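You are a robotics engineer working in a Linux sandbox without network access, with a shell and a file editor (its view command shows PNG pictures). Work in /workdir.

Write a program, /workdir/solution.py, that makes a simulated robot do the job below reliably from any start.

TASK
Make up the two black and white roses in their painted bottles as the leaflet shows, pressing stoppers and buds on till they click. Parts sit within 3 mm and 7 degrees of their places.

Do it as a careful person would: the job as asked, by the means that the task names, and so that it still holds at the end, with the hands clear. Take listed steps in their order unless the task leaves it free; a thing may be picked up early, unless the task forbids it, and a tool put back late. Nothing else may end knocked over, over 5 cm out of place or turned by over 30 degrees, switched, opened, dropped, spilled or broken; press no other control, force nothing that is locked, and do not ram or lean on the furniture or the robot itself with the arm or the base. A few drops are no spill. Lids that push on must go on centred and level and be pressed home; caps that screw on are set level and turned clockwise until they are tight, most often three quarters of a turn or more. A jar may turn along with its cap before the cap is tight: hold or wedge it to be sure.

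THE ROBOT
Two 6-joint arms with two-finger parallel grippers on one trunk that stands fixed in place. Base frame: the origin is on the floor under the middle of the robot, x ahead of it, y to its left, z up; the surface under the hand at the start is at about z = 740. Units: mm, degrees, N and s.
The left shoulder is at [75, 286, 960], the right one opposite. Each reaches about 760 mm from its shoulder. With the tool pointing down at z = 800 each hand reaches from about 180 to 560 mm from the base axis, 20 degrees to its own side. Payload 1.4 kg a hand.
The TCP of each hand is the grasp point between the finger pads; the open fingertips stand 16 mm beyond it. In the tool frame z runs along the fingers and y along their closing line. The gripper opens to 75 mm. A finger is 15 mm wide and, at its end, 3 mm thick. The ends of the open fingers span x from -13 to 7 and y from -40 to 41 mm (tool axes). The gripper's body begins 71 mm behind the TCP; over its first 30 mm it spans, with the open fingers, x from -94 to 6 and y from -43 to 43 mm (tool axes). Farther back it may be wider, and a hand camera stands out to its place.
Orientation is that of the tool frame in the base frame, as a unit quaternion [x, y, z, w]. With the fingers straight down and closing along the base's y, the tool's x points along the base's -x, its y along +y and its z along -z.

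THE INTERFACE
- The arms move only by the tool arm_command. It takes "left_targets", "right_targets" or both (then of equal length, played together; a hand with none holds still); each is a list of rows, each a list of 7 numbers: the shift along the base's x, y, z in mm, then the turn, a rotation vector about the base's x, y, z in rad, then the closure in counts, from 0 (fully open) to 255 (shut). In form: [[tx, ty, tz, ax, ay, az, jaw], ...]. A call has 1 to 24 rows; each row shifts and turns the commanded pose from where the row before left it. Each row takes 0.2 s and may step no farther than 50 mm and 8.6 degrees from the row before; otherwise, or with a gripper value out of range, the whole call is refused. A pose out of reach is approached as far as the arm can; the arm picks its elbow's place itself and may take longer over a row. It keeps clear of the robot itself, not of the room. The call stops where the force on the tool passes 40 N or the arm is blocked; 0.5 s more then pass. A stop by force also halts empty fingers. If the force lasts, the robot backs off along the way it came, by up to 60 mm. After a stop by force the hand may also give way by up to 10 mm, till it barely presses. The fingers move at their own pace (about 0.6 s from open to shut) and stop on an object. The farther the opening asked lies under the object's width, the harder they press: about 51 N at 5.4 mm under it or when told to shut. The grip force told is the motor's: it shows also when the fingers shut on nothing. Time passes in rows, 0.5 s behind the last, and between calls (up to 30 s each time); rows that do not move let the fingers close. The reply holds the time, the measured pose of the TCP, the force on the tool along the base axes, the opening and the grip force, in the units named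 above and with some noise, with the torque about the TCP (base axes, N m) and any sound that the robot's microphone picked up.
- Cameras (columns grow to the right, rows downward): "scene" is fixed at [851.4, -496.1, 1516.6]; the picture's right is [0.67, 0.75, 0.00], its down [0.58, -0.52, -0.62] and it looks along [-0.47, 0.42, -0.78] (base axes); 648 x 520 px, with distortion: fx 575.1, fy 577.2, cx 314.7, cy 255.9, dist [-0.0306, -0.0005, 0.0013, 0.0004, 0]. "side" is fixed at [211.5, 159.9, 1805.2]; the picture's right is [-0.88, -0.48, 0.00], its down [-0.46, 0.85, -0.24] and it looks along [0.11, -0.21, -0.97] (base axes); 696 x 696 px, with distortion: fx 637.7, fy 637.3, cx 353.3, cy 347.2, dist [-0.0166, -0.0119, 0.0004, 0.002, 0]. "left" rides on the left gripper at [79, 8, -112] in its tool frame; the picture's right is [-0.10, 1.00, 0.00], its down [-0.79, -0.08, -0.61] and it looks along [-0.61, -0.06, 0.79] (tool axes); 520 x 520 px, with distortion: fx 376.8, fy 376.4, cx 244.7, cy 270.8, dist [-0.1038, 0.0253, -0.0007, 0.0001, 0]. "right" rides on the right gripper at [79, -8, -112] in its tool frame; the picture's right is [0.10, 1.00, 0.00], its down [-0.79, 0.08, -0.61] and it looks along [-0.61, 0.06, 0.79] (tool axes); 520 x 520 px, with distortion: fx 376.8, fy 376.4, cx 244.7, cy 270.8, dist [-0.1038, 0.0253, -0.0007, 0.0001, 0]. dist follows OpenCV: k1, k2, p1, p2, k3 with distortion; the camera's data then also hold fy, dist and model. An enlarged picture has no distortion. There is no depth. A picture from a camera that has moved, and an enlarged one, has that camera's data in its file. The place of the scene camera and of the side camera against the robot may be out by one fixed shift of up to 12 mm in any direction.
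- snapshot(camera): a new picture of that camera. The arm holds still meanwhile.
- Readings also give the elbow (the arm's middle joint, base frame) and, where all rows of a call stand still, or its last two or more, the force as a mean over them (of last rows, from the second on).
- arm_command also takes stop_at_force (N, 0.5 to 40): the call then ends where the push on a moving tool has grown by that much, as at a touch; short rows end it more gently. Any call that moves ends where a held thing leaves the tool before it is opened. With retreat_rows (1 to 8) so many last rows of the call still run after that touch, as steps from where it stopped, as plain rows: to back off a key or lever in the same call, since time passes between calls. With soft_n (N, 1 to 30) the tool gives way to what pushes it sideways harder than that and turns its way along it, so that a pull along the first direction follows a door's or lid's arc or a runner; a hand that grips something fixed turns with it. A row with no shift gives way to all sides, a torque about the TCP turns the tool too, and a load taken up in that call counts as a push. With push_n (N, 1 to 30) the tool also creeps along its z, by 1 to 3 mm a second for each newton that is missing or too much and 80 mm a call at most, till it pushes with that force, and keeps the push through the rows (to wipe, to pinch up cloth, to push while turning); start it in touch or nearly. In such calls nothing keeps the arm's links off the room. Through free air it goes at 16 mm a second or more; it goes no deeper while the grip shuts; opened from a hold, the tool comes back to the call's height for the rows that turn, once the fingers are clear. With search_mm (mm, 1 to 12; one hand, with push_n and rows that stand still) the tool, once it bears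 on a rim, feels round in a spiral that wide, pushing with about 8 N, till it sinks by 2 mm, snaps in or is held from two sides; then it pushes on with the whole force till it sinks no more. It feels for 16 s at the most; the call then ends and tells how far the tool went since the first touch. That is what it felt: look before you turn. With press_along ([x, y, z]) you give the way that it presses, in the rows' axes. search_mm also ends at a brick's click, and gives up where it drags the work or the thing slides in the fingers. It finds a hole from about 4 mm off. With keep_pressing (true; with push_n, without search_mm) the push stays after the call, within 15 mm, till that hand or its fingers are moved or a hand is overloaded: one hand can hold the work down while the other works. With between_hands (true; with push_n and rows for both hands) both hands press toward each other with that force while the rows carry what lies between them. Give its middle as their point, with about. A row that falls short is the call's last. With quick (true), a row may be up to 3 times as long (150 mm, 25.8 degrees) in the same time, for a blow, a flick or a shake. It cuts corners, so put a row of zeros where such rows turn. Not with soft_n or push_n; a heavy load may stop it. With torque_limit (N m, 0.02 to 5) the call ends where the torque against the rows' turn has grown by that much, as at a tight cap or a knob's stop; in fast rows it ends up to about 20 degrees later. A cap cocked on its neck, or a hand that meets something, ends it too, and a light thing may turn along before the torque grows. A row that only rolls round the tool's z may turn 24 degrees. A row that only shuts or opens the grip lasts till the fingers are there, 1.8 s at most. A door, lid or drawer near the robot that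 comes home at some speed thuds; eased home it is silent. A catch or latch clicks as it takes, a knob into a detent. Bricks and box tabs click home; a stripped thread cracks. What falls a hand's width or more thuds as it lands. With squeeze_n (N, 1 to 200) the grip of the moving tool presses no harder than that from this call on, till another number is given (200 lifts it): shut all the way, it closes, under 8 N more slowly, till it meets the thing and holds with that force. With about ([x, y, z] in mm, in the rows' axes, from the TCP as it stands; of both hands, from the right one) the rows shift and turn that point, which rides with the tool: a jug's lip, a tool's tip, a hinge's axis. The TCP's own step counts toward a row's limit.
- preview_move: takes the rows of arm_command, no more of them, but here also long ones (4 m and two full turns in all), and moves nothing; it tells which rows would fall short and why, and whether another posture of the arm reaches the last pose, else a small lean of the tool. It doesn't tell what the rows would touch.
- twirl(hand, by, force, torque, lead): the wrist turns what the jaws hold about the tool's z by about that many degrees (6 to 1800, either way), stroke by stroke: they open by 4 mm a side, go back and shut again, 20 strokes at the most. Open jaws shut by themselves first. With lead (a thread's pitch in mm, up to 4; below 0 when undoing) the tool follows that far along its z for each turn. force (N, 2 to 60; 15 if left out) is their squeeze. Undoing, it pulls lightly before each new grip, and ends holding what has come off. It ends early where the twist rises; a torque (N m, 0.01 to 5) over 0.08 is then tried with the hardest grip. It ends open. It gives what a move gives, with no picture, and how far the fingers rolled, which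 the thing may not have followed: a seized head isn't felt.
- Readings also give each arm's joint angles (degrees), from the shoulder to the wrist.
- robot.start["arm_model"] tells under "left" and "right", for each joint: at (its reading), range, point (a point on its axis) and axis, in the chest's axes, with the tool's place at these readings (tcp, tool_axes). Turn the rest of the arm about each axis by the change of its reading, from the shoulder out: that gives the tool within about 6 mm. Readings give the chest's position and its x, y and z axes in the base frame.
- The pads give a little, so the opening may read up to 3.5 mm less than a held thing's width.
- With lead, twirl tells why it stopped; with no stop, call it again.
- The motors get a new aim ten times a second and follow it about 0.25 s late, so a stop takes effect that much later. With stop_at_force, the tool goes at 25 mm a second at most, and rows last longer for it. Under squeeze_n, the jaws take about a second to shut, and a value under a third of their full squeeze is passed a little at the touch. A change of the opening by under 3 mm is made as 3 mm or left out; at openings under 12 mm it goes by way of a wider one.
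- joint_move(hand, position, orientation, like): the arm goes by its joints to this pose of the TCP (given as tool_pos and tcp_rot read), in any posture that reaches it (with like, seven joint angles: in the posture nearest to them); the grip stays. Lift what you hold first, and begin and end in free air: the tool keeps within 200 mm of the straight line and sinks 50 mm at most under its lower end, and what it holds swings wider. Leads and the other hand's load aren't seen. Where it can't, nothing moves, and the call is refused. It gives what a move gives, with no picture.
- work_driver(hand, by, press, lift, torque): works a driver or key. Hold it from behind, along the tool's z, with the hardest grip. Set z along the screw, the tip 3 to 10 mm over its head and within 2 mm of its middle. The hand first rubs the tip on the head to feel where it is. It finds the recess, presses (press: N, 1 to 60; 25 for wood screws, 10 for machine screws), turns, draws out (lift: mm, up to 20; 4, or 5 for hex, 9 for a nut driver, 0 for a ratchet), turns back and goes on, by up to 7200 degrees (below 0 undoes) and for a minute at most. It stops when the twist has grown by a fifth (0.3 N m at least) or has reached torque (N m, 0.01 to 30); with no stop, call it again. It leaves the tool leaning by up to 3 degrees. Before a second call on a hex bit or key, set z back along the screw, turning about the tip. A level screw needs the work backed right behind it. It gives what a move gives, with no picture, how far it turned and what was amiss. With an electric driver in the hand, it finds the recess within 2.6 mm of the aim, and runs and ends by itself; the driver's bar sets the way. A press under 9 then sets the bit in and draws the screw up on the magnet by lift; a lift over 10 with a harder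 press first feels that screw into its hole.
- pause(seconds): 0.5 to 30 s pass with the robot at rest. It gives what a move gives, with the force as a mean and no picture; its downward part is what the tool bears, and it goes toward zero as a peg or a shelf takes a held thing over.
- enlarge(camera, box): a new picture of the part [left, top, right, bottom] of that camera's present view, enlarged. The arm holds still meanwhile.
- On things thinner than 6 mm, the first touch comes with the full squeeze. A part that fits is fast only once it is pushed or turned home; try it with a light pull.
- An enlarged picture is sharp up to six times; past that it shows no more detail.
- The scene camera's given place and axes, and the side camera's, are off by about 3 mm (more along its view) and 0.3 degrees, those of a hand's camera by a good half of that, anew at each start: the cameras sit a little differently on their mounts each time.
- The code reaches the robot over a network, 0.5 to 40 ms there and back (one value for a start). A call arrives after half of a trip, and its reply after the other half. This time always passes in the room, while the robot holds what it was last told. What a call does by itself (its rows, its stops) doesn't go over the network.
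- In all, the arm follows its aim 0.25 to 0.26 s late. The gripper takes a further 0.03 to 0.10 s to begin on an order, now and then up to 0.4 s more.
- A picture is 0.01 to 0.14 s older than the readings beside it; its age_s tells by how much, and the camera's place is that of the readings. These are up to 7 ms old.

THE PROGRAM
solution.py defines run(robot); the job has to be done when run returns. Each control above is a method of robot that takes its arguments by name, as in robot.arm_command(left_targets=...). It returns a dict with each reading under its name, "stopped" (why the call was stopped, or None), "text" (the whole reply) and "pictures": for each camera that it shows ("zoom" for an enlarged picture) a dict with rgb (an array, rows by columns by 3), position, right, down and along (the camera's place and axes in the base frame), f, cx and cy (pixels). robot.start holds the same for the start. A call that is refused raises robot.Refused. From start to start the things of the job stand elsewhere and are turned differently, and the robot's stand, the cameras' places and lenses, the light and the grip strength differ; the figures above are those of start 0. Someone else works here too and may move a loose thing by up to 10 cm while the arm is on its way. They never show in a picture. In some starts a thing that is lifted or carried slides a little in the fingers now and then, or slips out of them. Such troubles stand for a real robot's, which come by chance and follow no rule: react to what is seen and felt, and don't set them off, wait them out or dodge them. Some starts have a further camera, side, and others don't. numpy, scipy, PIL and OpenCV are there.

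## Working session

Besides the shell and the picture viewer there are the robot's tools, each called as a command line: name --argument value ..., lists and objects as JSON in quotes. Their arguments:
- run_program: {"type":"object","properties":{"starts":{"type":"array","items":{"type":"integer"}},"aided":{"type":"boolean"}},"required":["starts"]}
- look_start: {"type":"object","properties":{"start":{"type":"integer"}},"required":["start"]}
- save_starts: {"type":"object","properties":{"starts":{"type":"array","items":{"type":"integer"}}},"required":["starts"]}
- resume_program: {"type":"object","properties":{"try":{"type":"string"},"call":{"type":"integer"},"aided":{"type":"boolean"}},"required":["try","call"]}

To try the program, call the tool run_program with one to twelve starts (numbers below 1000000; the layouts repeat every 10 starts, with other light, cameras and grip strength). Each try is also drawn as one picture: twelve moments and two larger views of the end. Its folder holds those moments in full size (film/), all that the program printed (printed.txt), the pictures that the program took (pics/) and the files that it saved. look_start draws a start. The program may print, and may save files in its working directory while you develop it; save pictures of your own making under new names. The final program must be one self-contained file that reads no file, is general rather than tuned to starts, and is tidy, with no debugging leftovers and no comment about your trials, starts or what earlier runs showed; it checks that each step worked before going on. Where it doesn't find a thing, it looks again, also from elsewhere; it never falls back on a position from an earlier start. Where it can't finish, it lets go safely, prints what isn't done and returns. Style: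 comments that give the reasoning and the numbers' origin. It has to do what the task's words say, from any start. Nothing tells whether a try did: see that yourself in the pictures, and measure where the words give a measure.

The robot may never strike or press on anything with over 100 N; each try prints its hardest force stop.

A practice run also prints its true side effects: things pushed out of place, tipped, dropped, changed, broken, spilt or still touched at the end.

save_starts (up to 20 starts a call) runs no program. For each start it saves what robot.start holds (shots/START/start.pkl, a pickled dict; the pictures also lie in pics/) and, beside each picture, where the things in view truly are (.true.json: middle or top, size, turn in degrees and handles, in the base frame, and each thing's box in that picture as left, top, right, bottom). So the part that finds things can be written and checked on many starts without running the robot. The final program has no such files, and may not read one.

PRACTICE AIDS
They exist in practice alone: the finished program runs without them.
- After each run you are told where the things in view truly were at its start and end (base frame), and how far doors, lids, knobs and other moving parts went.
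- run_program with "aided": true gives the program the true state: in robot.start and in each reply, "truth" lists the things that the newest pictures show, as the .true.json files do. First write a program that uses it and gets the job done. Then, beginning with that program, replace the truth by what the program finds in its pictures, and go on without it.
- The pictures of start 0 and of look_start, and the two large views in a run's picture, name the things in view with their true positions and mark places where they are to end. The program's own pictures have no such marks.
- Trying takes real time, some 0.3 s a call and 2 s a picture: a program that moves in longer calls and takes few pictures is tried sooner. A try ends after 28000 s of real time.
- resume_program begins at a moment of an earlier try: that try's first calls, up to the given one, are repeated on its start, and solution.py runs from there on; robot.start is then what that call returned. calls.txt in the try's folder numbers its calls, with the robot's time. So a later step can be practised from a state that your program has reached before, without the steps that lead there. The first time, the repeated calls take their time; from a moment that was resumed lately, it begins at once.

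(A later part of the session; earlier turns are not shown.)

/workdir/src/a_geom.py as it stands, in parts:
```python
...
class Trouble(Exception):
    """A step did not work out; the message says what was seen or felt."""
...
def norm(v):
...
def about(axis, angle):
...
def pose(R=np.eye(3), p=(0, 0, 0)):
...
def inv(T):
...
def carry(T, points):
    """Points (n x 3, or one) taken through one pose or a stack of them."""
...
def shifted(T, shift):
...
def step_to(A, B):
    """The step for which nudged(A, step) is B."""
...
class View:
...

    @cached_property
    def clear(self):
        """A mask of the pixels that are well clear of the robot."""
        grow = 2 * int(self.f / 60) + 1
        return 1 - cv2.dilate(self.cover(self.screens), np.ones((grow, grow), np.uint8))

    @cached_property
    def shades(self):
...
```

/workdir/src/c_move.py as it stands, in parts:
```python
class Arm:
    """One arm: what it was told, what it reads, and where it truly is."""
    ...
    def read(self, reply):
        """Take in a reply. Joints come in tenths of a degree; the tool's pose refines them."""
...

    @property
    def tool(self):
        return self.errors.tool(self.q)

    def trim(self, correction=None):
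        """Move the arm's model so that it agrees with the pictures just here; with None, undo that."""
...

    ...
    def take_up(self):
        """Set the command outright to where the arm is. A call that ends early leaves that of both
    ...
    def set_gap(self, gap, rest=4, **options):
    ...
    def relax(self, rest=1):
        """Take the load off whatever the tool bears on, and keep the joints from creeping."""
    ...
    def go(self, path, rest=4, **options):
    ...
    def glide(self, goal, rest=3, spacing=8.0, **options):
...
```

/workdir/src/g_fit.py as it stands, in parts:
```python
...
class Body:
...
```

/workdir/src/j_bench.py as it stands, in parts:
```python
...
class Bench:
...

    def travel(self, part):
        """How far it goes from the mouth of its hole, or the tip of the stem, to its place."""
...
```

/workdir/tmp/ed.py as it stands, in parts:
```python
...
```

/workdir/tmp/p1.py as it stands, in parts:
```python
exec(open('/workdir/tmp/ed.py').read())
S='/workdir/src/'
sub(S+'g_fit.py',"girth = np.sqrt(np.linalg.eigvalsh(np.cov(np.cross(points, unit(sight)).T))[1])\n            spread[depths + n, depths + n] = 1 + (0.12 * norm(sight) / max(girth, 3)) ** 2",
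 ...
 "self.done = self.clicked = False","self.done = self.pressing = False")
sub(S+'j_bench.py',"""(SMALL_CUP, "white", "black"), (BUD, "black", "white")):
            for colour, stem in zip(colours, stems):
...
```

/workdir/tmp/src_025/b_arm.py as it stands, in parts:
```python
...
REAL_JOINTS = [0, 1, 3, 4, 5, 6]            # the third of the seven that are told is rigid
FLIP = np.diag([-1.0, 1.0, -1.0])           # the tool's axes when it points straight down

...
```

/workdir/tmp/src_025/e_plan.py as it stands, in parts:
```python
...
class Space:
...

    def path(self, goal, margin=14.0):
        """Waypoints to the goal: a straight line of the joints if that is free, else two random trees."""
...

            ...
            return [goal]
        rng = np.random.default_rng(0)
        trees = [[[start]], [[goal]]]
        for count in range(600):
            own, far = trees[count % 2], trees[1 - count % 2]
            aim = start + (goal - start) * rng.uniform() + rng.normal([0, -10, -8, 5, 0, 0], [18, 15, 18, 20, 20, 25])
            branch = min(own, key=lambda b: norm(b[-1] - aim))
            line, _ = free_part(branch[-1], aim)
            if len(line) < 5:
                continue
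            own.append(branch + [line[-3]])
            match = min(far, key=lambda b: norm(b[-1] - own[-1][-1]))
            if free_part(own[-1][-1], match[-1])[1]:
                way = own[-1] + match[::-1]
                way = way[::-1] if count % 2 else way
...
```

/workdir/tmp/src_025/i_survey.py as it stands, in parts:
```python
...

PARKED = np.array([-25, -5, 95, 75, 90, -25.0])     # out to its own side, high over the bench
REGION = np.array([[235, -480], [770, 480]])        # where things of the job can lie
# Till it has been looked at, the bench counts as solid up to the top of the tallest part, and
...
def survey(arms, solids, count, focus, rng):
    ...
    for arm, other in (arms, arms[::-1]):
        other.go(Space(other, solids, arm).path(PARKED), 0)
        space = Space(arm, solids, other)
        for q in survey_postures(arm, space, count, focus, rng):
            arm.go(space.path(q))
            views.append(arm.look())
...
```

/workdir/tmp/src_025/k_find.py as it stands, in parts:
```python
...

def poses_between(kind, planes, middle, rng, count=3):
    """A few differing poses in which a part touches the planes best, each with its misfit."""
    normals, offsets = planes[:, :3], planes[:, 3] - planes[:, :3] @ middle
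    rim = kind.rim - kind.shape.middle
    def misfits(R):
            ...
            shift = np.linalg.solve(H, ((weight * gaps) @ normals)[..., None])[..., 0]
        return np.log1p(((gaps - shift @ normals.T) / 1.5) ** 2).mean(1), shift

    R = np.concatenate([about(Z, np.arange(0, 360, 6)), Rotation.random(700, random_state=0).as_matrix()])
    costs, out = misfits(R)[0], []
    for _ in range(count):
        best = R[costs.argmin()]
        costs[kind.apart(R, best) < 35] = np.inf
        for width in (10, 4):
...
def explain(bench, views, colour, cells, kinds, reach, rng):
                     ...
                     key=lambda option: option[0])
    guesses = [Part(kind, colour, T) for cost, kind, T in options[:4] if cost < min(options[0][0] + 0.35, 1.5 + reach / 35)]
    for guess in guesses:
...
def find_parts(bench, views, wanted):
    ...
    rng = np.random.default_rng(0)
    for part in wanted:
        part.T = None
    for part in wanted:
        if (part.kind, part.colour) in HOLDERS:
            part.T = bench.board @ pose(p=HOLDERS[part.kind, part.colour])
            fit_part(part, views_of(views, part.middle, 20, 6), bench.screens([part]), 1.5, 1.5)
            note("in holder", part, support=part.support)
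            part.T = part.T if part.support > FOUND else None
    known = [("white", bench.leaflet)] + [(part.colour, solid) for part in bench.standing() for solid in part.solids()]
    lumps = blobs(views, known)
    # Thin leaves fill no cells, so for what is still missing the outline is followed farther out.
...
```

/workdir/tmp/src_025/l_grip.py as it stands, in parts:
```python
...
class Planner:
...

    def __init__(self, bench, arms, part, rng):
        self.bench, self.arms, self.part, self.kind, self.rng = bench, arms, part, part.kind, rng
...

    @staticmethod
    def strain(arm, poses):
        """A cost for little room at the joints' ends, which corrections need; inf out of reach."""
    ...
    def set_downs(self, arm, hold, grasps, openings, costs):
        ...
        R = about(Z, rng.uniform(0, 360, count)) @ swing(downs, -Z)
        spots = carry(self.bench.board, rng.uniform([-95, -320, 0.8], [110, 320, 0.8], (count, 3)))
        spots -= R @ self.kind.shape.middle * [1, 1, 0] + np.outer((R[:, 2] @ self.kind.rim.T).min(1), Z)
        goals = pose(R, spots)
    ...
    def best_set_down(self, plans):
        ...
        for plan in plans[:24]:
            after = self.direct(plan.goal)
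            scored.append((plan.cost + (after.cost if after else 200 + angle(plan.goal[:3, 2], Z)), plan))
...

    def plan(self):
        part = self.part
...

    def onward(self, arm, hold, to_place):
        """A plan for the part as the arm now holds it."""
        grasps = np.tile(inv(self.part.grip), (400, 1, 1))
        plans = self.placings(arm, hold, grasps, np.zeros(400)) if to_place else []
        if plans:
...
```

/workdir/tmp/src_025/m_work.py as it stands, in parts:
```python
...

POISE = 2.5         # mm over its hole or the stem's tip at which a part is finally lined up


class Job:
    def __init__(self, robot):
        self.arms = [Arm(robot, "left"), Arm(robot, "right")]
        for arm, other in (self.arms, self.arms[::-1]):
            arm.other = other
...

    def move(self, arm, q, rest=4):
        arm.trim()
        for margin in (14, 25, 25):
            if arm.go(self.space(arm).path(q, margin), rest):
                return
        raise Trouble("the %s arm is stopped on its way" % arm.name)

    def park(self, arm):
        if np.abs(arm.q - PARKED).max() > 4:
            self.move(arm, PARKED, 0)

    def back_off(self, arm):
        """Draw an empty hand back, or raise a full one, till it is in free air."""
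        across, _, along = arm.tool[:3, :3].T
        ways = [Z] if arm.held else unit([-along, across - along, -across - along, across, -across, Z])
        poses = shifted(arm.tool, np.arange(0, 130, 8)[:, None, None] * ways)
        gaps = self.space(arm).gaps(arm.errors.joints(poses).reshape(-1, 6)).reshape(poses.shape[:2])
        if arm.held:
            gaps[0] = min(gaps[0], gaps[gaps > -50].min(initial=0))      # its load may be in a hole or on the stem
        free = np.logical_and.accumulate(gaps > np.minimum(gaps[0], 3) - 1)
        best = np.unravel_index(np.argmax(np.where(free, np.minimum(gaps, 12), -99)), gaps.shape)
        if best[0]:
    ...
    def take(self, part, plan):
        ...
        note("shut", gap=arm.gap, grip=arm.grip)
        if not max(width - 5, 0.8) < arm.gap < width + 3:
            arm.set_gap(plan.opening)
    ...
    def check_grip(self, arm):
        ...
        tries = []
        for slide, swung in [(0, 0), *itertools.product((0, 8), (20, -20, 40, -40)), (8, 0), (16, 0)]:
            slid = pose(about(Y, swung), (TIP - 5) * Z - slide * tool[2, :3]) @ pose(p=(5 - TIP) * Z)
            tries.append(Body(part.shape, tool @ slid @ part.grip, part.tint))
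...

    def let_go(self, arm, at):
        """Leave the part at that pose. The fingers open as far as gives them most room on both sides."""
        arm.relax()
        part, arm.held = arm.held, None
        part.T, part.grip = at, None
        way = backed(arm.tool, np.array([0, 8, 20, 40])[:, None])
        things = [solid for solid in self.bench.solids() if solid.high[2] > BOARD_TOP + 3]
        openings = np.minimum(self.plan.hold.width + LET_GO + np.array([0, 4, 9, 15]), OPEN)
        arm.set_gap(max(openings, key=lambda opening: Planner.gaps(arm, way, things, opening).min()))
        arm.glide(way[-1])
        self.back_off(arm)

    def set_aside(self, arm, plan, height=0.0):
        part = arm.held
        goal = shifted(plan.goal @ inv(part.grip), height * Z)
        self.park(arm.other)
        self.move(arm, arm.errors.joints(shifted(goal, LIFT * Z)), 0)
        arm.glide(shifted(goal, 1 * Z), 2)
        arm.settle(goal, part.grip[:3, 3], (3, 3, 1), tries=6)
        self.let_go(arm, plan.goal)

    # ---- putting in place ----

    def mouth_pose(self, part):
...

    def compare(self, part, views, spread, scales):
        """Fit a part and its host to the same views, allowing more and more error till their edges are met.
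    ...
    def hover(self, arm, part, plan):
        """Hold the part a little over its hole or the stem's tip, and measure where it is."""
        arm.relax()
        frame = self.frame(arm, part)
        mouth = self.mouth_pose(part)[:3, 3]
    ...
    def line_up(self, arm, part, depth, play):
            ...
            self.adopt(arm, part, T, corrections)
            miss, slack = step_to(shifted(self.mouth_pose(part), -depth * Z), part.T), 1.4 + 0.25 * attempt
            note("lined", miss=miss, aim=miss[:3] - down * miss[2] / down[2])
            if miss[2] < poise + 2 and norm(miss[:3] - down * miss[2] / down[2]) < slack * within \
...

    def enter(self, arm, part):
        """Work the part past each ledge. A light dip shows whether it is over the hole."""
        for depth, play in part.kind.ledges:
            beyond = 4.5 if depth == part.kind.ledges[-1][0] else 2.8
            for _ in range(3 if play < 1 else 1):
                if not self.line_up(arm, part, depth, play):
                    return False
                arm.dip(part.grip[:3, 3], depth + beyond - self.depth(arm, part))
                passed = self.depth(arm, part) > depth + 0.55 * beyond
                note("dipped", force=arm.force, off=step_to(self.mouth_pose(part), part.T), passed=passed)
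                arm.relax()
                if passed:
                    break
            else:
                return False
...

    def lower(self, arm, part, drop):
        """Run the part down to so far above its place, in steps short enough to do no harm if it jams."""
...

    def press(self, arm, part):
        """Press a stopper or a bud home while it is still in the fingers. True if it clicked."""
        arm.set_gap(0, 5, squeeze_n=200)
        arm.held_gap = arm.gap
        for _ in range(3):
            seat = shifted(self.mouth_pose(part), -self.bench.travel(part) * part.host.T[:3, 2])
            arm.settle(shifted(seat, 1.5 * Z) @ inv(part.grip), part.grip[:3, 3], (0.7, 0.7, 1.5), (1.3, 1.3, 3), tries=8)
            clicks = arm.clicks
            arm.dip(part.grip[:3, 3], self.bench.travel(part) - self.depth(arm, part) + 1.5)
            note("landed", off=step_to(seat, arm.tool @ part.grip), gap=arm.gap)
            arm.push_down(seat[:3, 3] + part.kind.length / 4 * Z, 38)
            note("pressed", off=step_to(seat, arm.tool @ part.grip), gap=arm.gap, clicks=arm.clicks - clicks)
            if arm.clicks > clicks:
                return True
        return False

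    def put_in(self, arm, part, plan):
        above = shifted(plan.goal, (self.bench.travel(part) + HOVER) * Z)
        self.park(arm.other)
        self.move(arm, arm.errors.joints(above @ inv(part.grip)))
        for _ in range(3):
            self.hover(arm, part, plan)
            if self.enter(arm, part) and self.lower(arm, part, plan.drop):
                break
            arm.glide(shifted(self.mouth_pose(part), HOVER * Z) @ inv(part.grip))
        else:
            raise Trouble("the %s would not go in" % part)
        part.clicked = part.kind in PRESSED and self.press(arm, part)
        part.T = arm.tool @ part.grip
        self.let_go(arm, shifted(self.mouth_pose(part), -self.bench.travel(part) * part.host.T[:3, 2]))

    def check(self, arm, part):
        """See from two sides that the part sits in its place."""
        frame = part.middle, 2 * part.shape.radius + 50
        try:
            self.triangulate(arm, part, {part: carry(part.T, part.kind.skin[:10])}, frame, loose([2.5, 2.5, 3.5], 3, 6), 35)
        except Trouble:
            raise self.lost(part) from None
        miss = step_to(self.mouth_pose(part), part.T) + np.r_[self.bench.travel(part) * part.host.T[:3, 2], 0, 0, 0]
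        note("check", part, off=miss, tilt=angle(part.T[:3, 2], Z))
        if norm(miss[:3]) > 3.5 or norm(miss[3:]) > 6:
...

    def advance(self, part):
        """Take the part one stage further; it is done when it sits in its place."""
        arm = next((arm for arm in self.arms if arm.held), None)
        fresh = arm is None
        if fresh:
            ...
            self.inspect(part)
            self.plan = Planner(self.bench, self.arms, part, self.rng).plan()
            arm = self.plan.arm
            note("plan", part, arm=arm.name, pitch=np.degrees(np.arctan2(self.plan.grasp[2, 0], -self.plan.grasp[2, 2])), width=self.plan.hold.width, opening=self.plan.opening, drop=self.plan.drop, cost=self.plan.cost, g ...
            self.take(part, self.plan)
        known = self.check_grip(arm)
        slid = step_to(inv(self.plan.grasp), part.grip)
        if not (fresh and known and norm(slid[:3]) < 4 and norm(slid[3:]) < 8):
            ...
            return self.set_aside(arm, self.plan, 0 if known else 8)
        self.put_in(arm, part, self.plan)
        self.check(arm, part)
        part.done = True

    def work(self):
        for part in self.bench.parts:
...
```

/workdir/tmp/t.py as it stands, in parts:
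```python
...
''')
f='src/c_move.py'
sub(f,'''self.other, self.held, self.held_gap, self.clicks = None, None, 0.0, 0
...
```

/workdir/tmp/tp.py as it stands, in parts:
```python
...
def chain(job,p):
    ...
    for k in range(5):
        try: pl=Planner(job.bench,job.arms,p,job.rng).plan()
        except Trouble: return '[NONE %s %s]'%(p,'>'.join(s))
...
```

```bash
cd /workdir; cat > tmp/p2.py <<'EOF'
exec(open('/workdir/tmp/ed.py').read())
S='/workdir/src/';M=S+'m_work.py'
sub(M,"""POISE = 2.5         # mm over its hole or the stem's tip at which a part is finally lined up
""","""POISE = 2.5         # mm over its hole or the stem's tip at which a part is finally lined up
PRESS_FIT = 6.0     # mm over its place at which a stopper or a bud is still loose
""")
between(M,"    def move(self, arm, q, rest=4):","    def back_off(",'''    def move(self, arm, q, rest=4):
        arm.trim()
        if arm.calls > 40:
            arm.take_up()
        for margin in (14, 25, 25):
            if arm.go(self.space(arm).path(q, self.rng, margin), rest):
                return
        raise Trouble("the %s arm is stopped on its way" % arm.name)

    def park(self, arm):
        if np.abs(arm.q - PARKED).max() > 4:
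            try:
                self.move(arm, PARKED, 0)
            except Trouble:
                if arm.other.held:
                    raise
                # The other arm may be what shuts it in.
                self.move(arm.other, PARKED, 0)
                self.move(arm, PARKED, 0)

''')
sub(M,"if not max(width - 5, 0.8) < arm.gap < width + 3:","if not 0.75 * width - 1.5 < arm.gap < width + 3:")
between(M,"    def let_go(self, arm, at):","    def set_aside(",'''    def let_go(self, arm, at):
        """Leave the part at that pose. The fingers open as far as gives them most room on both sides."""
        arm.relax()
        part, least = arm.held, min(self.plan.hold.width + LET_GO, OPEN)
        things = [solid for solid in self.bench.solids() if solid.high[2] > BOARD_TOP + 3]
        for _ in range(3):
            arm.set_gap(least)
            if arm.gap > least - 2.5:
                break
            # They have met the petals round them from within, so they have to let go higher up.
            arm.set_gap(0, 5, squeeze_n=part.kind.squeeze)
            arm.settle(shifted(arm.tool, 3.5 * Z), part.grip[:3, 3], 1.0, tries=6)
        arm.held, part.T, part.grip = None, at, None
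        way = backed(arm.tool, np.array([0, 8, 20, 40])[:, None])
        wider = itertools.takewhile(lambda gap: gap <= OPEN and Planner.gaps(arm, way[:1], things, gap)[0] > 2,
                                    least + np.array([4, 9, 15]))
        best = max([least, *wider], key=lambda gap: Planner.gaps(arm, way, things + part.solids(), gap).min())
        if best > least:
            arm.set_gap(best)
        arm.glide(way[-1])
        self.back_off(arm)

''')
sub(M,"""measure where it is.\"\"\"
        arm.relax()
""","""measure where it is.\"\"\"
        arm.take_up()
""")
sub(M,"""            miss, slack = step_to(shifted(self.mouth_pose(part), -depth * Z), part.T), 1.4 + 0.25 * attempt
""","""            miss = step_to(shifted(self.mouth_pose(part), -depth * Z), part.T)
""","""            if miss[2] < poise + 2 and norm(miss[:3] - down * miss[2] / down[2]) < slack * within \\
                    and (np.abs(miss[3:]) < slack * turned_within).all():
                return True
""","""            # A dip that fails does no harm, so the demands are eased from one look to the next.
            aimed = miss[2] < poise + 2 and norm(miss[:3] - down * miss[2] / down[2]) < 1.4 * within + 0.13 * attempt
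            if miss[2] < -1.5 or aimed and (np.abs(miss[3:]) < (1.4 + 0.25 * attempt) * turned_within).all():
                return True
""")
between(M,"    def enter(self, arm, part):","    def lower(",'''    def enter(self, arm, part):
        """Work the part past each ledge. A light dip shows whether it is over the hole."""
        for depth, play in part.kind.ledges:
            beyond, dips = 4.5 if depth == part.kind.ledges[-1][0] else 2.8, 5 if play < 1 else 2
            while self.depth(arm, part) < depth + 0.55 * beyond:
                if not dips or not self.line_up(arm, part, depth, play):
                    return False
                arm.dip(part.grip[:3, 3], depth + beyond - self.depth(arm, part))
                note("dipped", force=arm.force, off=step_to(self.mouth_pose(part), part.T), passed=self.depth(arm, part) > depth + 0.55 * beyond)
                arm.relax()
                dips -= 1
        return True

''')
between(M,"    def press(self, arm, part):","    def check(",'''    def press(self, arm, part):
        """Press a stopper or a bud home while it is still in the fingers. The click ends this."""
        self.park(arm.other)
        arm.set_gap(0, 5, squeeze_n=200)
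        arm.held_gap = arm.gap
        for _ in range(3):
            seat = self.seated_pose(part)
            height = np.clip(self.bench.travel(part) - self.depth(arm, part) + 1, 0, PRESS_FIT)
            arm.settle(shifted(seat, height * Z) @ inv(part.grip), part.grip[:3, 3], (0.7, 0.7, 1.5), (1.3, 1.3, 3), tries=8)
            arm.dip(part.grip[:3, 3], self.bench.travel(part) - self.depth(arm, part) + 1.5)
            note("landed", off=step_to(seat, arm.tool @ part.grip), gap=arm.gap)
            arm.push_down(seat[:3, 3] + part.kind.length / 4 * Z, 34)
            note("pressed", off=step_to(seat, arm.tool @ part.grip), gap=arm.gap)

    def put_in(self, arm, part, plan):
        """Bring a held part to its place and let go of it there. True if it clicked."""
        above = shifted(plan.goal, (self.bench.travel(part) + HOVER) * Z)
        # Where petals stand round the fingers, it is let go a little higher than need be.
        drop, clicked = PRESS_FIT if part.kind in PRESSED else plan.drop + 1.5 * (plan.drop > 1), False
        self.park(arm.other)
        self.move(arm, arm.errors.joints(above @ inv(part.grip)))
        part.pressing = part.kind in PRESSED
        try:
            for _ in range(3):
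                self.hover(arm, part, plan)
                if self.enter(arm, part) and self.lower(arm, part, drop):
                    break
                arm.glide(shifted(self.mouth_pose(part), HOVER * Z) @ inv(part.grip))
            else:
                raise Trouble("the %s would not go in" % part)
            if part.pressing:
                self.press(arm, part)
        except Click:
            clicked = True
            note("click", off=step_to(self.seated_pose(part), arm.tool @ part.grip), force=arm.force, gap=arm.gap)
        finally:
            part.pressing = False
        part.T = arm.tool @ part.grip
        self.let_go(arm, self.seated_pose(part))
        return clicked

''')
sub(M,'''    def compare(self, part, views''','''    def seated_pose(self, part):
        return shifted(self.mouth_pose(part), -self.bench.travel(part) * part.host.T[:3, 2])

    def compare(self, part, views''')
sub(M,"miss = step_to(self.mouth_pose(part), part.T) + np.r_[self.bench.travel(part) * part.host.T[:3, 2], 0, 0, 0]","miss = step_to(self.seated_pose(part), part.T)")
sub(M,"""        self.put_in(arm, part, self.plan)
        self.check(arm, part)
        part.done = True
""","""        # A click tells that it is home; anything else has to be seen there.
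        clicked = self.put_in(arm, part, self.plan)
        seated = part.T
        try:
            self.check(arm, part)
        except Trouble:
            if not clicked:
                raise
            part.T = seated
        part.done = True
""")
P=S+'e_plan.py'
sub(P,"def path(self, goal, margin=14.0):","def path(self, goal, rng, margin=14.0):","        rng = np.random.default_rng(0)\n","",
"""            branch = min(own, key=lambda b: norm(b[-1] - aim))
""","""            branch = min(own, key=lambda b: norm(b[-1] - aim))
            if count % 6 > 3:
                # Out of a narrow place the tool gets best by a straight shift, mostly upward.
                branch = own[rng.integers(len(own))]
                aim = self.arm.errors.joints(shifted(self.arm.errors.tool(branch[-1]), rng.normal([0, 0, 45], 40)))
                if np.isnan(aim).any():
                    continue
""","range(600)","range(900)")
sub(S+'i_survey.py',".path(PARKED)",".path(PARKED, rng)","space.path(q)","space.path(q, rng)")
EOF
python3 tmp/p2.py; ./build.sh tmp/spy.py tmp/e11.py; cd tmp; python3 tp.py 30
```

```text
30 28s l-31$11 l-91(t89)>r-66$33 r-32$11 l-19$6 r-20$6 l-27$8 r-27$17 l-24$8 r-29$10 l-25$15 r-19$10 r-37$17 l-33$14 l-25$16 r-22$15 r-37$26 [NONE black small cup ] l-62$29 l-95(t89)>l-68$29 r-88(t89)>r-61$27 l-65$47
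```

```bash
cd /workdir; cat > tmp/p3.py <<'EOF'
exec(open('/workdir/tmp/ed.py').read())
S='/workdir/src/';M=S+'m_work.py'
sub(M,'''        part, least = arm.held, min(self.plan.hold.width + LET_GO, OPEN)
        things =''','''        part, arm.held, least = arm.held, None, min(self.plan.hold.width + LET_GO, OPEN)
        things =''','''            arm.set_gap(0, 5, squeeze_n=part.kind.squeeze)
            arm.settle(shifted(arm.tool, 3.5 * Z), part.grip[:3, 3], 1.0, tries=6)
        arm.held, part.T, part.grip = None, at, None
''','''            arm.set_gap(arm.held_gap)
            arm.settle(shifted(arm.tool, 3.5 * Z), 10 * Z, 1.0, tries=6)
        part.T, part.grip = at, None
''')
EOF
python3 tmp/p3.py; ./build.sh tmp/spy.py tmp/e11.py; cd tmp; cat > t1.py <<'EOF'
from tp import *
job=mkjob(30);b=job.bench
p=b.parts[-3];print(p,p.middle,p.T[:3,2],b.base.T[:3,3])
for k in range(3):
    T0=p.T;print(chain(job,p));p.T=T0
for n,q in enumerate(b.parts[:-3]):
    q.T=b.place_of(q);q.done=True
    if n in(0,2,4,6,12): T0=p.T;print(n,q,chain(job,p));p.T=T0
EOF
python3 t1.py
```

```text
black small cup [264.76  52.87 751.69] [-0.85 -0.02  0.52] [418.9    1.07 748.87]
l77(t73)>r-55$21
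l77(t60)>r-40$16
l79(t73)>r-63$32
0 black name plate r75(t74)>r-51$21
2 blue bottle l74(t60)>r17$24
4 white stopper stem l75(t60)>l-61$22
6 green leaf sprig [NONE black small cup ]
12 black large cup [NONE black small cup ]
```

```bash
cd /workdir; cat > tmp/p4.py <<'EOF'
exec(open('/workdir/tmp/ed.py').read())
S='/workdir/src/';M=S+'m_work.py';L=S+'l_grip.py';K=S+'k_find.py'
sub(S+'j_bench.py','''    def travel(self, part):''','''    def when_due(self, part):
        """The bench as it will stand when a part's turn has come, and that part on it."""
        later, number = Bench(), self.parts.index(part)
        later.base.T, later.board, later.leaflet, later.clutter = self.base.T, self.board, self.leaflet, self.clutter
        for n, (own, twin) in enumerate(zip(self.parts, later.parts)):
            twin.T = later.place_of(twin) if n < number and not own.done else own.T
        return later, later.parts[number]

    def is_due(self, part):
        return all(other.done for other in self.parts[:self.parts.index(part)])

    def travel(self, part):''')
sub(L,'''    def __init__(self, bench, arms, part, rng):''','''    def __init__(self, bench, part, arms, rng):''',
'''    @staticmethod
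    def strain(''','''    @cached_property
    def later(self):
        """The planner for the time when the part's turn has come."""
        return Planner(*self.bench.when_due(self.part), self.arms, self.rng)

    @staticmethod
    def strain(''',
"after = self.direct(plan.goal)","after = self.later.direct(plan.goal)")
between(L,"    def plan(self):","    def onward(",'''    def grips(self):
        """For each arm and hold, the grasps of any pitch that reach the part, their openings and costs."""
        for hold, arm in itertools.product(self.kind.holds, self.arms):
            grasps, costs = hold.grasps(self.rng, 12000, True)
            rows, openings, costs = self.takes(arm, hold, self.part.T, grasps, costs, 150)
            if len(rows):
                yield arm, hold, grasps[rows], openings, costs

    def will_be_shut_in(self):
        """Whether hardly any grasp will reach the part once all that comes before it is in place."""
        return not any(len(grasps) > 25 for _, _, grasps, _, _ in self.later.grips())

    def plan(self):
        part, due = self.part, self.bench.is_due(self.part)
        if self.kind is SLEEVE:
            # Its ends are alike: whichever suits better is the top.
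            ends = [(self.later.direct(T), T) for T in (part.T, part.T @ SLEEVE.end_over_end)]
            part.T = min(ends, key=lambda end: end[0].cost if end[0] else 999 - end[1][2, 2])[1]
        return due and self.direct(part.T) or self.best_set_down([plan for grips in self.grips() for plan in self.set_downs(*grips)])

''')
sub(L,"if to_place else []","if to_place and self.bench.is_due(self.part) else []",
"""        spots = carry(self.bench.board, rng.uniform([-95, -320, 0.8], [110, 320, 0.8], (count, 3)))
""","""        spots = rng.uniform([-95, 150, 0.8], [110, 320, 0.8], (count, 3))        # beside the roses, on the board
        spots[::2, 1] *= -1
        spots = carry(self.bench.board, spots)
""")
sub(M,"Planner(self.bench, self.arms, part, self.rng)","self.planner(part)",
"    def advance(self, part):",'''    def planner(self, part):
        return Planner(self.bench, part, self.arms, self.rng)

    def advance(self, part):''')
between(M,"    def work(self):",None,'''    def persist(self, part, goal_met):
        """Go on with a part, through troubles, till the goal is met. False if it never is."""
        for _ in range(10):
            if not any(arm.held for arm in self.arms) and goal_met():
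                return True
            note("attempt", part)
            try:
                self.advance(part)
            except Trouble as trouble:
                print("trouble:", trouble)
                note("TROUBLE", what=str(trouble))
                for arm in self.arms:
                    self.back_off(arm)
        return part.done

    def work(self):
        parts = self.bench.parts
        for part in parts:
            if not parts[0].done:
                self.persist(part, lambda: part.T is None or self.bench.is_due(part) or not self.planner(part).will_be_shut_in())
        for part in parts:
            if not self.persist(part, lambda: part.done):
                raise Trouble("the %s could not be put in its place" % part)
''')
# finder
sub(K,'''    """A few differing poses in which a part touches the planes best, each with its misfit."""''',
'''    """A few differing poses in which a part touches the planes best, each with its misfit.
    Poses in which it can rest are favoured, and the first is always upright."""''',
'''        return np.log1p(((gaps - shift @ normals.T) / 1.5) ** 2).mean(1), shift
''','''        favour = 0.25 * (R[:, 2, 2] > 0.98) + 0.12 * ((R[:, 2] @ kind.rests.T).min(1) < -0.98)
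        return np.log1p(((gaps - shift @ normals.T) / 1.5) ** 2).mean(1) - favour, shift
''','''    R = np.concatenate([about(Z, np.arange(0, 360, 6)), Rotation.random(700, random_state=0).as_matrix()])
    costs, out = misfits(R)[0], []
    for _ in range(count):
        best = R[costs.argmin()]
''','''    upright = about(Z, np.arange(0, 360, 6))
    R = np.concatenate([upright, Rotation.random(700, random_state=0).as_matrix()])
    costs, out = misfits(R)[0], []
    for _ in range(count):
        best = R[costs[:None if out else len(upright)].argmin()]
''',"rng, count=3):","rng, count=4):","for cost, kind, T in options[:4]","for cost, kind, T in options[:5]")
between(K,'''    for part in wanted:
        part.T = None''','''    known = [("white"''','''    for part in wanted:
        # Most are where they were last seen, or in their holders.
        holder = HOLDERS.get((part.kind, part.colour))
        if part.T is None and holder:
            part.T = bench.board @ pose(p=holder)
        if part.T is not None:
            fit_part(part, views_of(views, part.middle, min(20, 0.7 * part.shape.radius), 6), bench.screens([part]), 1.5, 1.5)
            note("as before", part, support=part.support)
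            part.T = part.T if part.support > FOUND * (1 if holder else 1.2) else None
''')
EOF
python3 tmp/p4.py; sed -i 's/Planner(job.bench,job.arms,p,job.rng)/job.planner(p)/' tmp/tp.py; sed -i 's/        for part in parts:\n            if not parts\[0\].done:/XX/' src/m_work.py; ./build.sh tmp/spy.py tmp/e11.py; cd tmp; (python3 tf.py 30 31 32 33 34 > o1.txt 2>&1 &) ; python3 tf.py 35 36 37 38 39; sleep 5; cat o1.txt
```

```text
35 52s base [ 4.58  0.72 -0.18] rest [(array([563., 420., 744.]), array([711., 476., 780.])), (array([ 583., -480.,  744.]), array([ 747., -400.,  780.])), (array([ 315., -480.,  744.]), array([ 483., -360.,  780.]))] | black name plate s0.42 tilt1 err[ 0.1  0.1 -1.5] truetilt0; green leaf sprig s0.41 tilt40 err[-0.3 -0.  -1.2] truetilt40; white large cup s0.43 tilt3 err[0.4 1.  2.6] truetilt0; white medium cup s0.44 tilt4 err[ 0.1 -0.7  2.1] truetilt0; white small cup s0.45 tilt2 err[ 0.1 -0.   3.4] truetilt0; black bud s0.67 tilt87 at[410. 386. 758.]; white bud s0.62 tilt86 at[ 424. -299.  759.]
36 49s base [-4.52 -0.34 -0.18] rest [(array([507., 368., 744.]), array([643., 476., 780.])), (array([ 523., -480.,  744.]), array([ 663., -440.,  780.])), (array([ 255., -480.,  744.]), array([ 387., -408.,  780.]))] | white medium cup s0.43 tilt4 err[-1.5  0.1  0.5] truetilt0; black bud s0.61 tilt92 at[484. 331. 757.]; white bud s0.61 tilt93 at[ 293. -139.  759.]
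37 45s base [-0.96 -4.05 -0.16] rest [(array([519., 316., 744.]), array([655., 472., 780.])), (array([ 259., -480.,  744.]), array([ 339., -444.,  780.]))] | pink bottle s0.43 tilt0 err[-0.2 -0.3 -0.2] truetilt0; blue bottle s0.44 tilt0 err[0.1 0.1 0.1] truetilt0; green leaf sprig s0.36 tilt2 err[-0.1 -0.3 -1.1] truetilt0; white large cup s0.40 tilt2 err[ 0.  -0.5  2.6] truetilt0; white medium cup s0.40 tilt59 err[-0.2 -0.1 -0.1] truetilt59; black bud s0.64 tilt87 at[371. 242. 759.]; white bud s0.61 tilt95 at[ 448. -374.  759.]
38 50s base [-11.92   0.44  -0.16] rest [(array([499., 416., 744.]), array([635., 476., 780.])), (array([ 519., -480.,  744.]), array([ 691., -396.,  780.])), (array([ 251., -480.,  744.]), array([ 419., -360.,  780.]))] | black bud s0.64 tilt94 at[300. 378. 759.]; white bud s0.66 tilt87 at[333. -64. 759.]
39 51s base [-3.15 11.28 -0.14] rest [(array([547., 332., 744.]), array([687., 472., 780.])), (array([ 597., -480.,  744.]), array([ 695., -472.,  780.])), (array([ 319., -480.,  744.]), array([ 415., -440.,  780.]))] | white large cup s0.45 tilt3 err[2.2 0.2 0.4] truetilt0; black bud s0.67 tilt87 at[352. 156. 758.]; white bud s0.46 tilt89 at[ 601. -109.  758.]
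```

```bash
cd /workdir; cat tmp/o1.txt | sed -E 's/rest \[.*\] \|/|/'; tail -25 src/m_work.py; cd tmp; python3 rs.py 50 1799 1869 2>&1 | grep -v "^   0    0.0 slip" | cut -c1-250 | tail -20
```

```text
        part.done = True

    def persist(self, part, goal_met):
        """Go on with a part, through troubles, till the goal is met. False if it never is."""
        for _ in range(10):
            if not any(arm.held for arm in self.arms) and goal_met():
                return True
            note("attempt", part)
            try:
                self.advance(part)
            except Trouble as trouble:
                print("trouble:", trouble)
                note("TROUBLE", what=str(trouble))
                for arm in self.arms:
                    self.back_off(arm)
        return part.done

    def work(self):
        parts = self.bench.parts
        for part in parts:
            if not parts[0].done:
                self.persist(part, lambda: part.T is None or self.bench.is_due(part) or not self.planner(part).will_be_shut_in())
        for part in parts:
            if not self.persist(part, lambda: part.done):
                raise Trouble("the %s could not be put in its place" % part)
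   0    0.0 as before black small cup support=0.53 
   0    0.0 as before black bud support=0.61 
   0    0.0 as before white bud support=0.65 
   0    0.0 lump  colour=white at=[287.9,-414.7,752.9] cells=9.0 best=[('small cup', 3.55), ('small cup', 3.57)] fits=[] 
   0    0.0 lump  colour=white at=[566.6,425.4,767.1] cells=10574.0 best=[('small cup', 5.1), ('small cup', 5.12)] fits=[] 
   0    0.0 lump  colour=white at=[624.8,-318.5,759.6] cells=349.0 best=[('small cup', 0.7), ('small cup', 0.84)] fits=[('small cup', 0.48), ('small cup', 0.29), ('small cup', 0.28), ('small cup', 0.24)] 
   0    0.0 lump  colour=white at=[641.4,-469.0,784.9] cells=59.0 best=[('small cup', 1.75), ('small cup', 1.95)] fits=[('small cup', 0.11)] 
   0    0.0 lump  colour=white at=[761.4,332.4,790.3] cells=194.0 best=[('small cup', 4.27), ('small cup', 4.45)] fits=[] 
   0    0.0 lump  colour=white at=[759.1,263.3,789.6] cells=27.0 best=[('small cup', 1.19), ('small cup', 1.21)] fits=[('small cup', 0.09), ('small cup', 0.05), ('small cup', 0.08), ('small cup', 0.09)] 
   0    0.0 lump  colour=white at=[765.4,429.8,791.1] cells=18.0 best=[('small cup', 1.74), ('small cup', 1.87)] fits=[('small cup', 0.11), ('small cup', 0.14), ('small cup', 0.11), ('small cup', 0.1)] 
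[('white small cup', array([ 625., -318.,  753.])), ('black small cup', array([265.,  53., 751.])), ('black bud', array([324., 174., 757.])), ('white bud', array([ 381., -174.,  758.]))]
```

```bash
cd /workdir/tmp; sleep 30; cat o1.txt | sed -E 's/rest \[.*\] \|/|/'; cat > t1.py <<'EOF'
from tp import *
for n in sys.argv[1:]:
    job=mkjob(n);b=job.bench;t=time.time();out=[]
    for p in b.parts:
        c=max([len(g[2]) for g in job.planner(p).later.grips()],default=0)
        out.append(str(c) if c>60 else '[%s %d %s]'%(p,c,p.middle.round()))
    print(n,'%.0fs'%(time.time()-t),' '.join(out),flush=True)
EOF
(python3 t1.py 30 31 32 33 34 > o1.txt 2>&1 &) ; python3 t1.py 35 36 37 38 39; sleep 8; cat o1.txt
```

```text
30 49s base [-6.1   6.07 -0.13] | white small cup s0.41 tilt6 err[ 1.2 -0.3  0.7] truetilt0; black bud s0.60 tilt92 at[331. 170. 758.]; white bud s0.52 tilt95 at[ 385. -182.  759.]
31 66s base [ 3.37 -0.75 -0.1 ] | green leaf sprig s0.41 tilt1 err[ 0.  -0.7 -0.8] truetilt0; white medium cup s0.44 tilt3 err[-0.5  0.5  1.9] truetilt0; white small cup s0.41 tilt3 err[0.2 0.  1.1] truetilt0; black bud s0.68 tilt92 at[361. 146. 758.]; white bud s0.54 tilt88 at[ 379. -206.  758.]
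32 37s base [-19.88   1.87  -0.07] | white medium cup s0.43 tilt4 err[ 0.8 -0.9  0.1] truetilt0; white small cup s0.45 tilt0 err[-0.5 -0.5  3. ] truetilt0; black bud s0.67 tilt91 at[400. 291. 758.]; white bud s0.54 tilt89 at[ 300. -270.  759.]
33 61s base [-1.77 -7.77 -0.19] | white stopper stem s0.43 tilt0 at[ 575. -195.  810.]; white large cup s0.43 tilt3 err[0.  0.2 2.5] truetilt0; white small cup s0.47 tilt2 err[-0.   0.3  3.1] truetilt0; black bud s0.60 tilt89 at[326. 136. 749.]; white bud s0.53 tilt91 at[ 602. -347.  749.]
34 75s base [11.3  -5.16 -0.11] | green sleeve s0.45 tilt0 err[-0.4  0.4 -0.6] truetilt0; black bud s0.66 tilt92 at[323. 127. 758.]; white bud s0.42 tilt95 at[ 630. -343.  749.]
35 18s [black name plate 14 [600.  46. 771.]] 170 418 324 354 261 210 [green sleeve 19 [325. 273. 746.]] 157 441 [green calyx 35 [ 686. -238.  745.]] 441 452 219 579 553 562 189 276
36 22s 252 320 244 361 381 411 204 413 535 192 578 434 441 544 207 272 217 163 180
37 19s 331 166 406 402 353 143 127 581 267 117 406 523 592 568 177 209 274 231 80
38 18s 444 129 561 336 394 252 746 412 230 [green calyx 4 [265. 129. 748.]] 442 590 573 552 73 463 199 89 165
39 19s 180 198 291 341 311 187 243 366 445 219 380 546 596 300 89 441 465 175 [white bud 37 [599. -95. 759.]]
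30 20s 259 135 192 349 395 254 768 331 136 208 373 566 552 310 381 220 [black small cup 0 [265.  53. 752.]] [black bud 2 [323. 175. 757.]] 154
31 24s 129 218 235 372 391 78 129 394 252 329 283 582 563 162 330 187 177 151 174
32 19s 307 [pink bottle 9 [643. 207. 763.]] [blue bottle 58 [621. -82. 778.]] 345 370 184 785 480 596 490 568 401 294 346 185 387 318 199 158
33 17s 249 [pink bottle 13 [729. 285. 798.]] 404 332 378 [green leaf sprig 1 [655. 150. 750.]] 286 363 591 525 510 585 506 186 209 525 179 [black bud 29 [325. 129. 749.]] 67
34 22s 293 312 409 384 353 75 407 237 360 437 527 388 569 392 320 154 515 110 [white bud 56 [ 637. -351.  750.]]
```

```bash
cd /workdir; cat > tmp/p5.py <<'EOF'
exec(open('/workdir/tmp/ed.py').read())
S='/workdir/src/';M=S+'m_work.py';L=S+'l_grip.py';K=S+'k_find.py'
between(L,"    def will_be_shut_in(self):","    def plan(self):",'''    def choice(self):
        return max((len(grasps) for _, _, grasps, _, _ in self.grips()), default=0)

    def will_be_shut_in(self):
        """Whether the roses will bar nearly all grasps by the time that the part's turn has come."""
        later = self.later.choice()
        return later < 25 and self.choice() > 3 * later + 15

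''')
sub(M,"""        for slide, swung in [(0, 0), *itertools.product((0, 8), (20, -20, 40, -40)), (8, 0), (16, 0)]:
""","""        slides = np.arange(0, max(0.6 * part.kind.length, 20), 8)
        for slide, swung in [*itertools.product(slides, [0]), *itertools.product((0, 8), (20, -20, 40, -40))]:
""","""        self.arms = [Arm(robot, "left"), Arm(robot, "right")]
""","""        self.mishaps = (Trouble, robot.Refused, ValueError)      # the last: a fit or a solid that degenerates
        self.arms = [Arm(robot, "left"), Arm(robot, "right")]
""")
between(M,"    def persist(self, part, goal_met):",None,'''    def persist(self, step, goal_met, attempts=10):
        """Repeat a step, through whatever goes wrong, till its goal is met. False if it never is."""
        for attempt in range(attempts + 1):
            try:
                if goal_met():
                    return True
                if attempt < attempts:
                    step()
            except self.mishaps as mishap:
                print("Trying again:", mishap)
                note("TROUBLE", what=repr(mishap), where=str([f.name + str(f.lineno) for f in traceback.extract_tb(mishap.__traceback__)][1:]))
        return False

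    def hands_free(self):
        return not any(arm.held for arm in self.arms)

    def work(self):
        """Do all that can be done, in the leaflet's order."""
        bench = self.bench
        if not self.persist(self.first_look, lambda: bench.board is not None, 3):
            return
        for part in bench.parts[1:] * (not bench.parts[0].done):
            self.persist(lambda: self.advance(part),
                         lambda: self.hands_free() and (part.T is None or not self.planner(part).will_be_shut_in()), 4)
        for part in bench.parts:
            if not self.persist(lambda: self.advance(part), lambda: part.done):
                return

    def withdraw(self):
        """Put down whatever is still held, and take both hands well away."""
        for arm in self.arms:
            self.back_off(arm)
        for arm in self.arms:
            if arm.held:
                self.check_grip(arm)
                self.set_aside(arm, self.planner(arm.held).onward(arm, self.plan.hold, False))
        for arm in self.arms:
            self.park(arm)


def run(robot):
    job = Job(robot)
    try:
        job.work()
    finally:
        if job.bench.board is not None:
            job.persist(job.withdraw, lambda: job.hands_free() and all(arm.parked for arm in job.arms), 4)
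        undone = [str(part) for part in job.bench.parts if not part.done]
        print("Not in place: " + ", ".join(undone) if undone else "Both roses are made up.")
''')
sub(M,"        if np.abs(arm.q - PARKED).max() > 4:\n","        if not arm.parked:\n",
"""        arm = next((arm for arm in self.arms if arm.held), None)
        fresh""","""        note("attempt", part)
        for arm in self.arms:
            self.back_off(arm)
        arm = next((arm for arm in self.arms if arm.held), None)
        fresh""")
sub(S+'i_survey.py',"PARKED = np.array([-25, -5, 95, 75, 90, -25.0])     # out to its own side, high over the bench\n","")
sub(S+'b_arm.py',"FLIP = np.diag","PARKED = np.array([-25, -5, 95, 75, 90, -25.0])     # out to its own side, high over the bench\nFLIP = np.diag")
sub(S+'c_move.py',"    def trim(self, correction=None):","""    @property
    def parked(self):
        return np.abs(self.q - PARKED).max() < 4

    def trim(self, correction=None):""")
open('/workdir/tmp/e11.py','w').write('''RESUME=None;MAXT=9
_run=run;_Job=Job
def Job(robot):
    job=restore(RESUME) if RESUME else _Job(robot)
    job.mishaps=(Trouble,robot.Refused,ValueError);JOB[0]=job
    return job
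def run(robot):
    robot=SPY[0]=Spy(robot)
    try:
        _run(robot)
        print('calls',robot.calls,'clock',robot.clock)
    except BaseException as e:
        print(type(e).__name__,e,[f.name+str(f.lineno) for f in traceback.extract_tb(e.__traceback__)],robot.calls)
        tb=e.__traceback__
        while tb.tb_next: tb=tb.tb_next
        open('locals.txt','w').write('\\n'.join('%s=%s'%(k,str(v)[:300]) for k,v in tb.tb_frame.f_locals.items()))
    pickle.dump(robot.log,open('calls.pkl','wb'))
''')
EOF
python3 tmp/p5.py; grep -n "isinstance(o,type)" tmp/spy.py
```

```text
60:        if isinstance(o,type) and globals().get(o.__name__) is o: return 'G'+o.__name__
```

```bash
cd /workdir; cat > tmp/p6.py <<'EOF'
exec(open('/workdir/tmp/ed.py').read())
S='/workdir/src/';M=S+'m_work.py'
sub(M,"        self.mishaps = (Trouble, robot.Refused, ValueError)      # the last: a fit or a solid that degenerates\n","        self.robot = robot\n",
"except self.mishaps as mishap:","except (Trouble, self.robot.Refused, ValueError) as mishap:      # the last: a fit that degenerates",
"""            self.take(part, self.plan)
        known =""","""            self.take(part, self.plan)
        part = arm.held
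        known =""")
s=open('/workdir/tmp/e11.py').read()
s='''RESUME=None;MAXT=9
_run=run;_init=Job.__init__
def _new(self,robot):
    if RESUME: self.__dict__.update(restore(RESUME).__dict__)
    else: _init(self,robot)
    JOB[0]=self
Job.__init__=_new
'''+s[s.index('def run('):]
open('/workdir/tmp/e11.py','w').write(s)
EOF
python3 tmp/p6.py; ./build.sh tmp/spy.py tmp/e11.py; cat > tmp/lint.py <<'EOF'
import ast,sys,builtins,symtable,re
src=open(sys.argv[1]).read();t=ast.parse(src)
top=symtable.symtable(src,'x','exec');G={s.get_name() for s in top.get_symbols() if s.is_assigned() or s.is_imported() or s.is_namespace()}|set(dir(builtins))
used=set()
def walk(tb):
    for s in tb.get_symbols():
        n=s.get_name()
        if s.is_referenced() and (s.is_global() or tb is top):
            used.add(n)
            if n not in G: print('undefined',n,'in',tb.get_name())
        if tb.get_type()=='function' and s.is_local() and not s.is_referenced() and n not in('_','self','.0') and not any(n in [x.get_name() for x in c.get_symbols()] for c in tb.get_children()): print('unused local',n,'in',tb.get_name())
    for c in tb.get_children(): walk(c)
walk(top)
print('unused globals',sorted(G-set(dir(builtins))-used))
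import numpy as np,cv2,itertools
from scipy import ndimage
from scipy.spatial.transform import Rotation
known=set()
for o in(np,np.ndarray,np.linalg,np.random,np.random.Generator,cv2,itertools,ndimage,Rotation,list,dict,str,set,np.ufunc,cv2.SIFT,cv2.KeyPoint): known|=set(dir(o))
D=set();U=set()
for n in ast.walk(t):
    if isinstance(n,ast.Attribute): (D if isinstance(n.ctx,ast.Store) else U).add(n.attr)
    if isinstance(n,ast.ClassDef):
        for b in n.body:
            if isinstance(b,ast.FunctionDef): D.add(b.name)
            if isinstance(b,ast.Assign): D|={x.id for g in b.targets for x in ast.walk(g) if isinstance(x,ast.Name)}
names={n.id for n in ast.walk(t) if isinstance(n,ast.Name) and isinstance(n.ctx,ast.Load)}
print('unknown attrs',sorted(U-D-known));print('unused attrs',sorted(D-U-names))
print('long lines',[i+1 for i,l in enumerate(src.split('\n')) if len(l)>125 and 'note(' not in l])
EOF
python3 tmp/lint.py tmp/lib.py | sort | uniq -c | cut -c1-300; sed -n '/def take(/,/def grip_spread/p;/def put_in/,$p' src/m_work.py | grep -v 'note('
```

```text
      1 long lines [1279, 1290, 1291, 1374, 1378, 1411, 1626, 1641, 1724, 1749, 1779, 1825, 2116, 2125, 2232]
      1 undefined note in advance
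      1 undefined note in approach
      1 undefined note in check
      1 undefined note in check_grip
      1 undefined note in compare
      1 undefined note in enter
      1 undefined note in explain
      1 undefined note in find_base
      1 undefined note in find_leaflet
      1 undefined note in find_parts
      1 undefined note in first_look
      1 undefined note in fit
      1 undefined note in inspect
      1 undefined note in line_up
      1 undefined note in lower
      1 undefined note in persist
      1 undefined note in play
      1 undefined note in press
      1 undefined note in push_down
      1 undefined note in put_in
      1 undefined note in search
      1 undefined note in take
      1 undefined traceback in persist
      1 unknown attrs ['Refused', '__traceback__', 'arm_command', 'enlarge', 'equations', 'extract_tb', 'joint_move', 'lineno', 'snapshot', 'start']
      1 unused attrs ['__str__']
      1 unused globals ['run']
      1 unused local T in direct
      1 unused local blue in shades
      1 unused local centre in turned
      1 unused local count in lathe
      1 unused local count in turned
      1 unused local d in finger_solids
      1 unused local depth in nearby_edges
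      1 unused local end in __init__
      1 unused local frame in line_up
      1 unused local gap in finger_solids
      1 unused local gap in hand_spheres
      1 unused local middle in find_base
      1 unused local middle in slab
      1 unused local middles in find_parts
      1 unused local names in mask
      1 unused local openings in placings
      1 unused local openings in set_downs
      1 unused local points in watch
      1 unused local q in adjust
      1 unused local side in finger_solids
      1 unused local spots in adjust
      1 unused local start in __init__
      1 unused local thick in finger_solids
      1 unused local tool in solids
      1 unused local top in find_leaflet
      1 unused local without in standing
      1 unused local x in hand_spheres
    def take(self, part, plan):
        arm, width = plan.arm, plan.hold.width
        self.approach(arm, part, plan.grasp, plan.opening)
        arm.set_gap(0, 8, squeeze_n=part.kind.squeeze)
        if not 0.75 * width - 1.5 < arm.gap < width + 3:
            arm.set_gap(plan.opening)
            raise Trouble("the fingers did not close on the %s" % part)
        arm.held, arm.held_gap, part.grip = part, arm.gap, inv(arm.tool) @ part.T
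        # The fingers centre the part and square it to their pads.
        spot, axis = carry(part.grip, np.mean(plan.hold.heights) * Z), part.grip[:3, 2]
        part.grip = pose(swing(axis, axis * [1, 0, 1]), spot * [1, 0, 1]) @ shifted(part.grip, -spot)
        miss = step_to(self.mouth_pose(part), part.T)
        arm.glide(shifted(arm.tool, (HOVER - miss[2] if norm(miss[:2]) < 8 else LIFT) * Z))

    @staticmethod
    def grip_spread(arm):
    def put_in(self, arm, part, plan):
        """Bring a held part to its place and let go of it there. True if it clicked."""
        above = shifted(plan.goal, (self.bench.travel(part) + HOVER) * Z)
        # Where petals stand round the fingers, it is let go a little higher than need be.
        drop, clicked = PRESS_FIT if part.kind in PRESSED else plan.drop + 1.5 * (plan.drop > 1), False
        self.park(arm.other)
        self.move(arm, arm.errors.joints(above @ inv(part.grip)))
        part.pressing = part.kind in PRESSED
        try:
            for _ in range(3):
                self.hover(arm, part, plan)
                if self.enter(arm, part) and self.lower(arm, part, drop):
                    break
                arm.glide(shifted(self.mouth_pose(part), HOVER * Z) @ inv(part.grip))
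            else:
                raise Trouble("the %s would not go in" % part)
            if part.pressing:
                self.press(arm, part)
        except Click:
            clicked = True
        finally:
            part.pressing = False
        part.T = arm.tool @ part.grip
        self.let_go(arm, self.seated_pose(part))
        return clicked

    def check(self, arm, part):
        """See from two sides that the part sits in its place."""
        frame = part.middle, 2 * part.shape.radius + 50
        try:
            self.triangulate(arm, part, {part: carry(part.T, part.kind.skin[:10])}, frame, loose([2.5, 2.5, 3.5], 3, 6), 35)
        except Trouble:
            raise self.lost(part) from None
        miss = step_to(self.seated_pose(part), part.T)
        if norm(miss[:3]) > 3.5 or norm(miss[3:]) > 6:
            raise Trouble("the %s does not sit right" % part)

    # ---- the whole of one part ----

    def planner(self, part):
        return Planner(self.bench, part, self.arms, self.rng)

    def advance(self, part):
        """Take the part one stage further; it is done when it sits in its place."""
        for arm in self.arms:
            self.back_off(arm)
        arm = next((arm for arm in self.arms if arm.held), None)
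        fresh = arm is None
        if fresh:
            if part.T is None or self.stale:
                self.search(part)
            self.inspect(part)
            self.plan = self.planner(part).plan()
            arm = self.plan.arm
            self.take(part, self.plan)
        part = arm.held
        known = self.check_grip(arm)
        slid = step_to(inv(self.plan.grasp), part.grip)
        if not (fresh and known and norm(slid[:3]) < 4 and norm(slid[3:]) < 8):
            self.plan = self.planner(part).onward(arm, self.plan.hold, known and fresh)
        if self.plan.drop is None:
            return self.set_aside(arm, self.plan, 0 if known else 8)
        # A click tells that it is home; anything else has to be seen there.
        clicked = self.put_in(arm, part, self.plan)
        seated = part.T
        try:
            self.check(arm, part)
        except Trouble:
            if not clicked:
                raise
            part.T = seated
        part.done = True

    def persist(self, step, goal_met, attempts=10):
        """Repeat a step, through whatever goes wrong, till its goal is met. False if it never is."""
        for attempt in range(attempts + 1):
            try:
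                if goal_met():
                    return True
                if attempt < attempts:
                    step()
            except (Trouble, self.robot.Refused, ValueError) as mishap:      # the last: a fit that degenerates
                print("Trying again:", mishap)
        return False

    def hands_free(self):
        return not any(arm.held for arm in self.arms)

    def work(self):
        """Do all that can be done, in the leaflet's order."""
        bench = self.bench
        if not self.persist(self.first_look, lambda: bench.board is not None, 3):
            return
        for part in bench.parts[1:] * (not bench.parts[0].done):
            self.persist(lambda: self.advance(part),
                         lambda: self.hands_free() and (part.T is None or not self.planner(part).will_be_shut_in()), 4)
        for part in bench.parts:
            if not self.persist(lambda: self.advance(part), lambda: part.done):
                return

    def withdraw(self):
        """Put down whatever is still held, and take both hands well away."""
        for arm in self.arms:
            self.back_off(arm)
        for arm in self.arms:
            if arm.held:
                self.check_grip(arm)
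                self.set_aside(arm, self.planner(arm.held).onward(arm, self.plan.hold, False))
        for arm in self.arms:
            self.park(arm)


def run(robot):
    job = Job(robot)
    try:
        job.work()
    finally:
        if job.bench.board is not None:
            job.persist(job.withdraw, lambda: job.hands_free() and all(arm.parked for arm in job.arms), 4)
        undone = [str(part) for part in job.bench.parts if not part.done]
        print("Not in place: " + ", ".join(undone) if undone else "Both roses are made up.")
```

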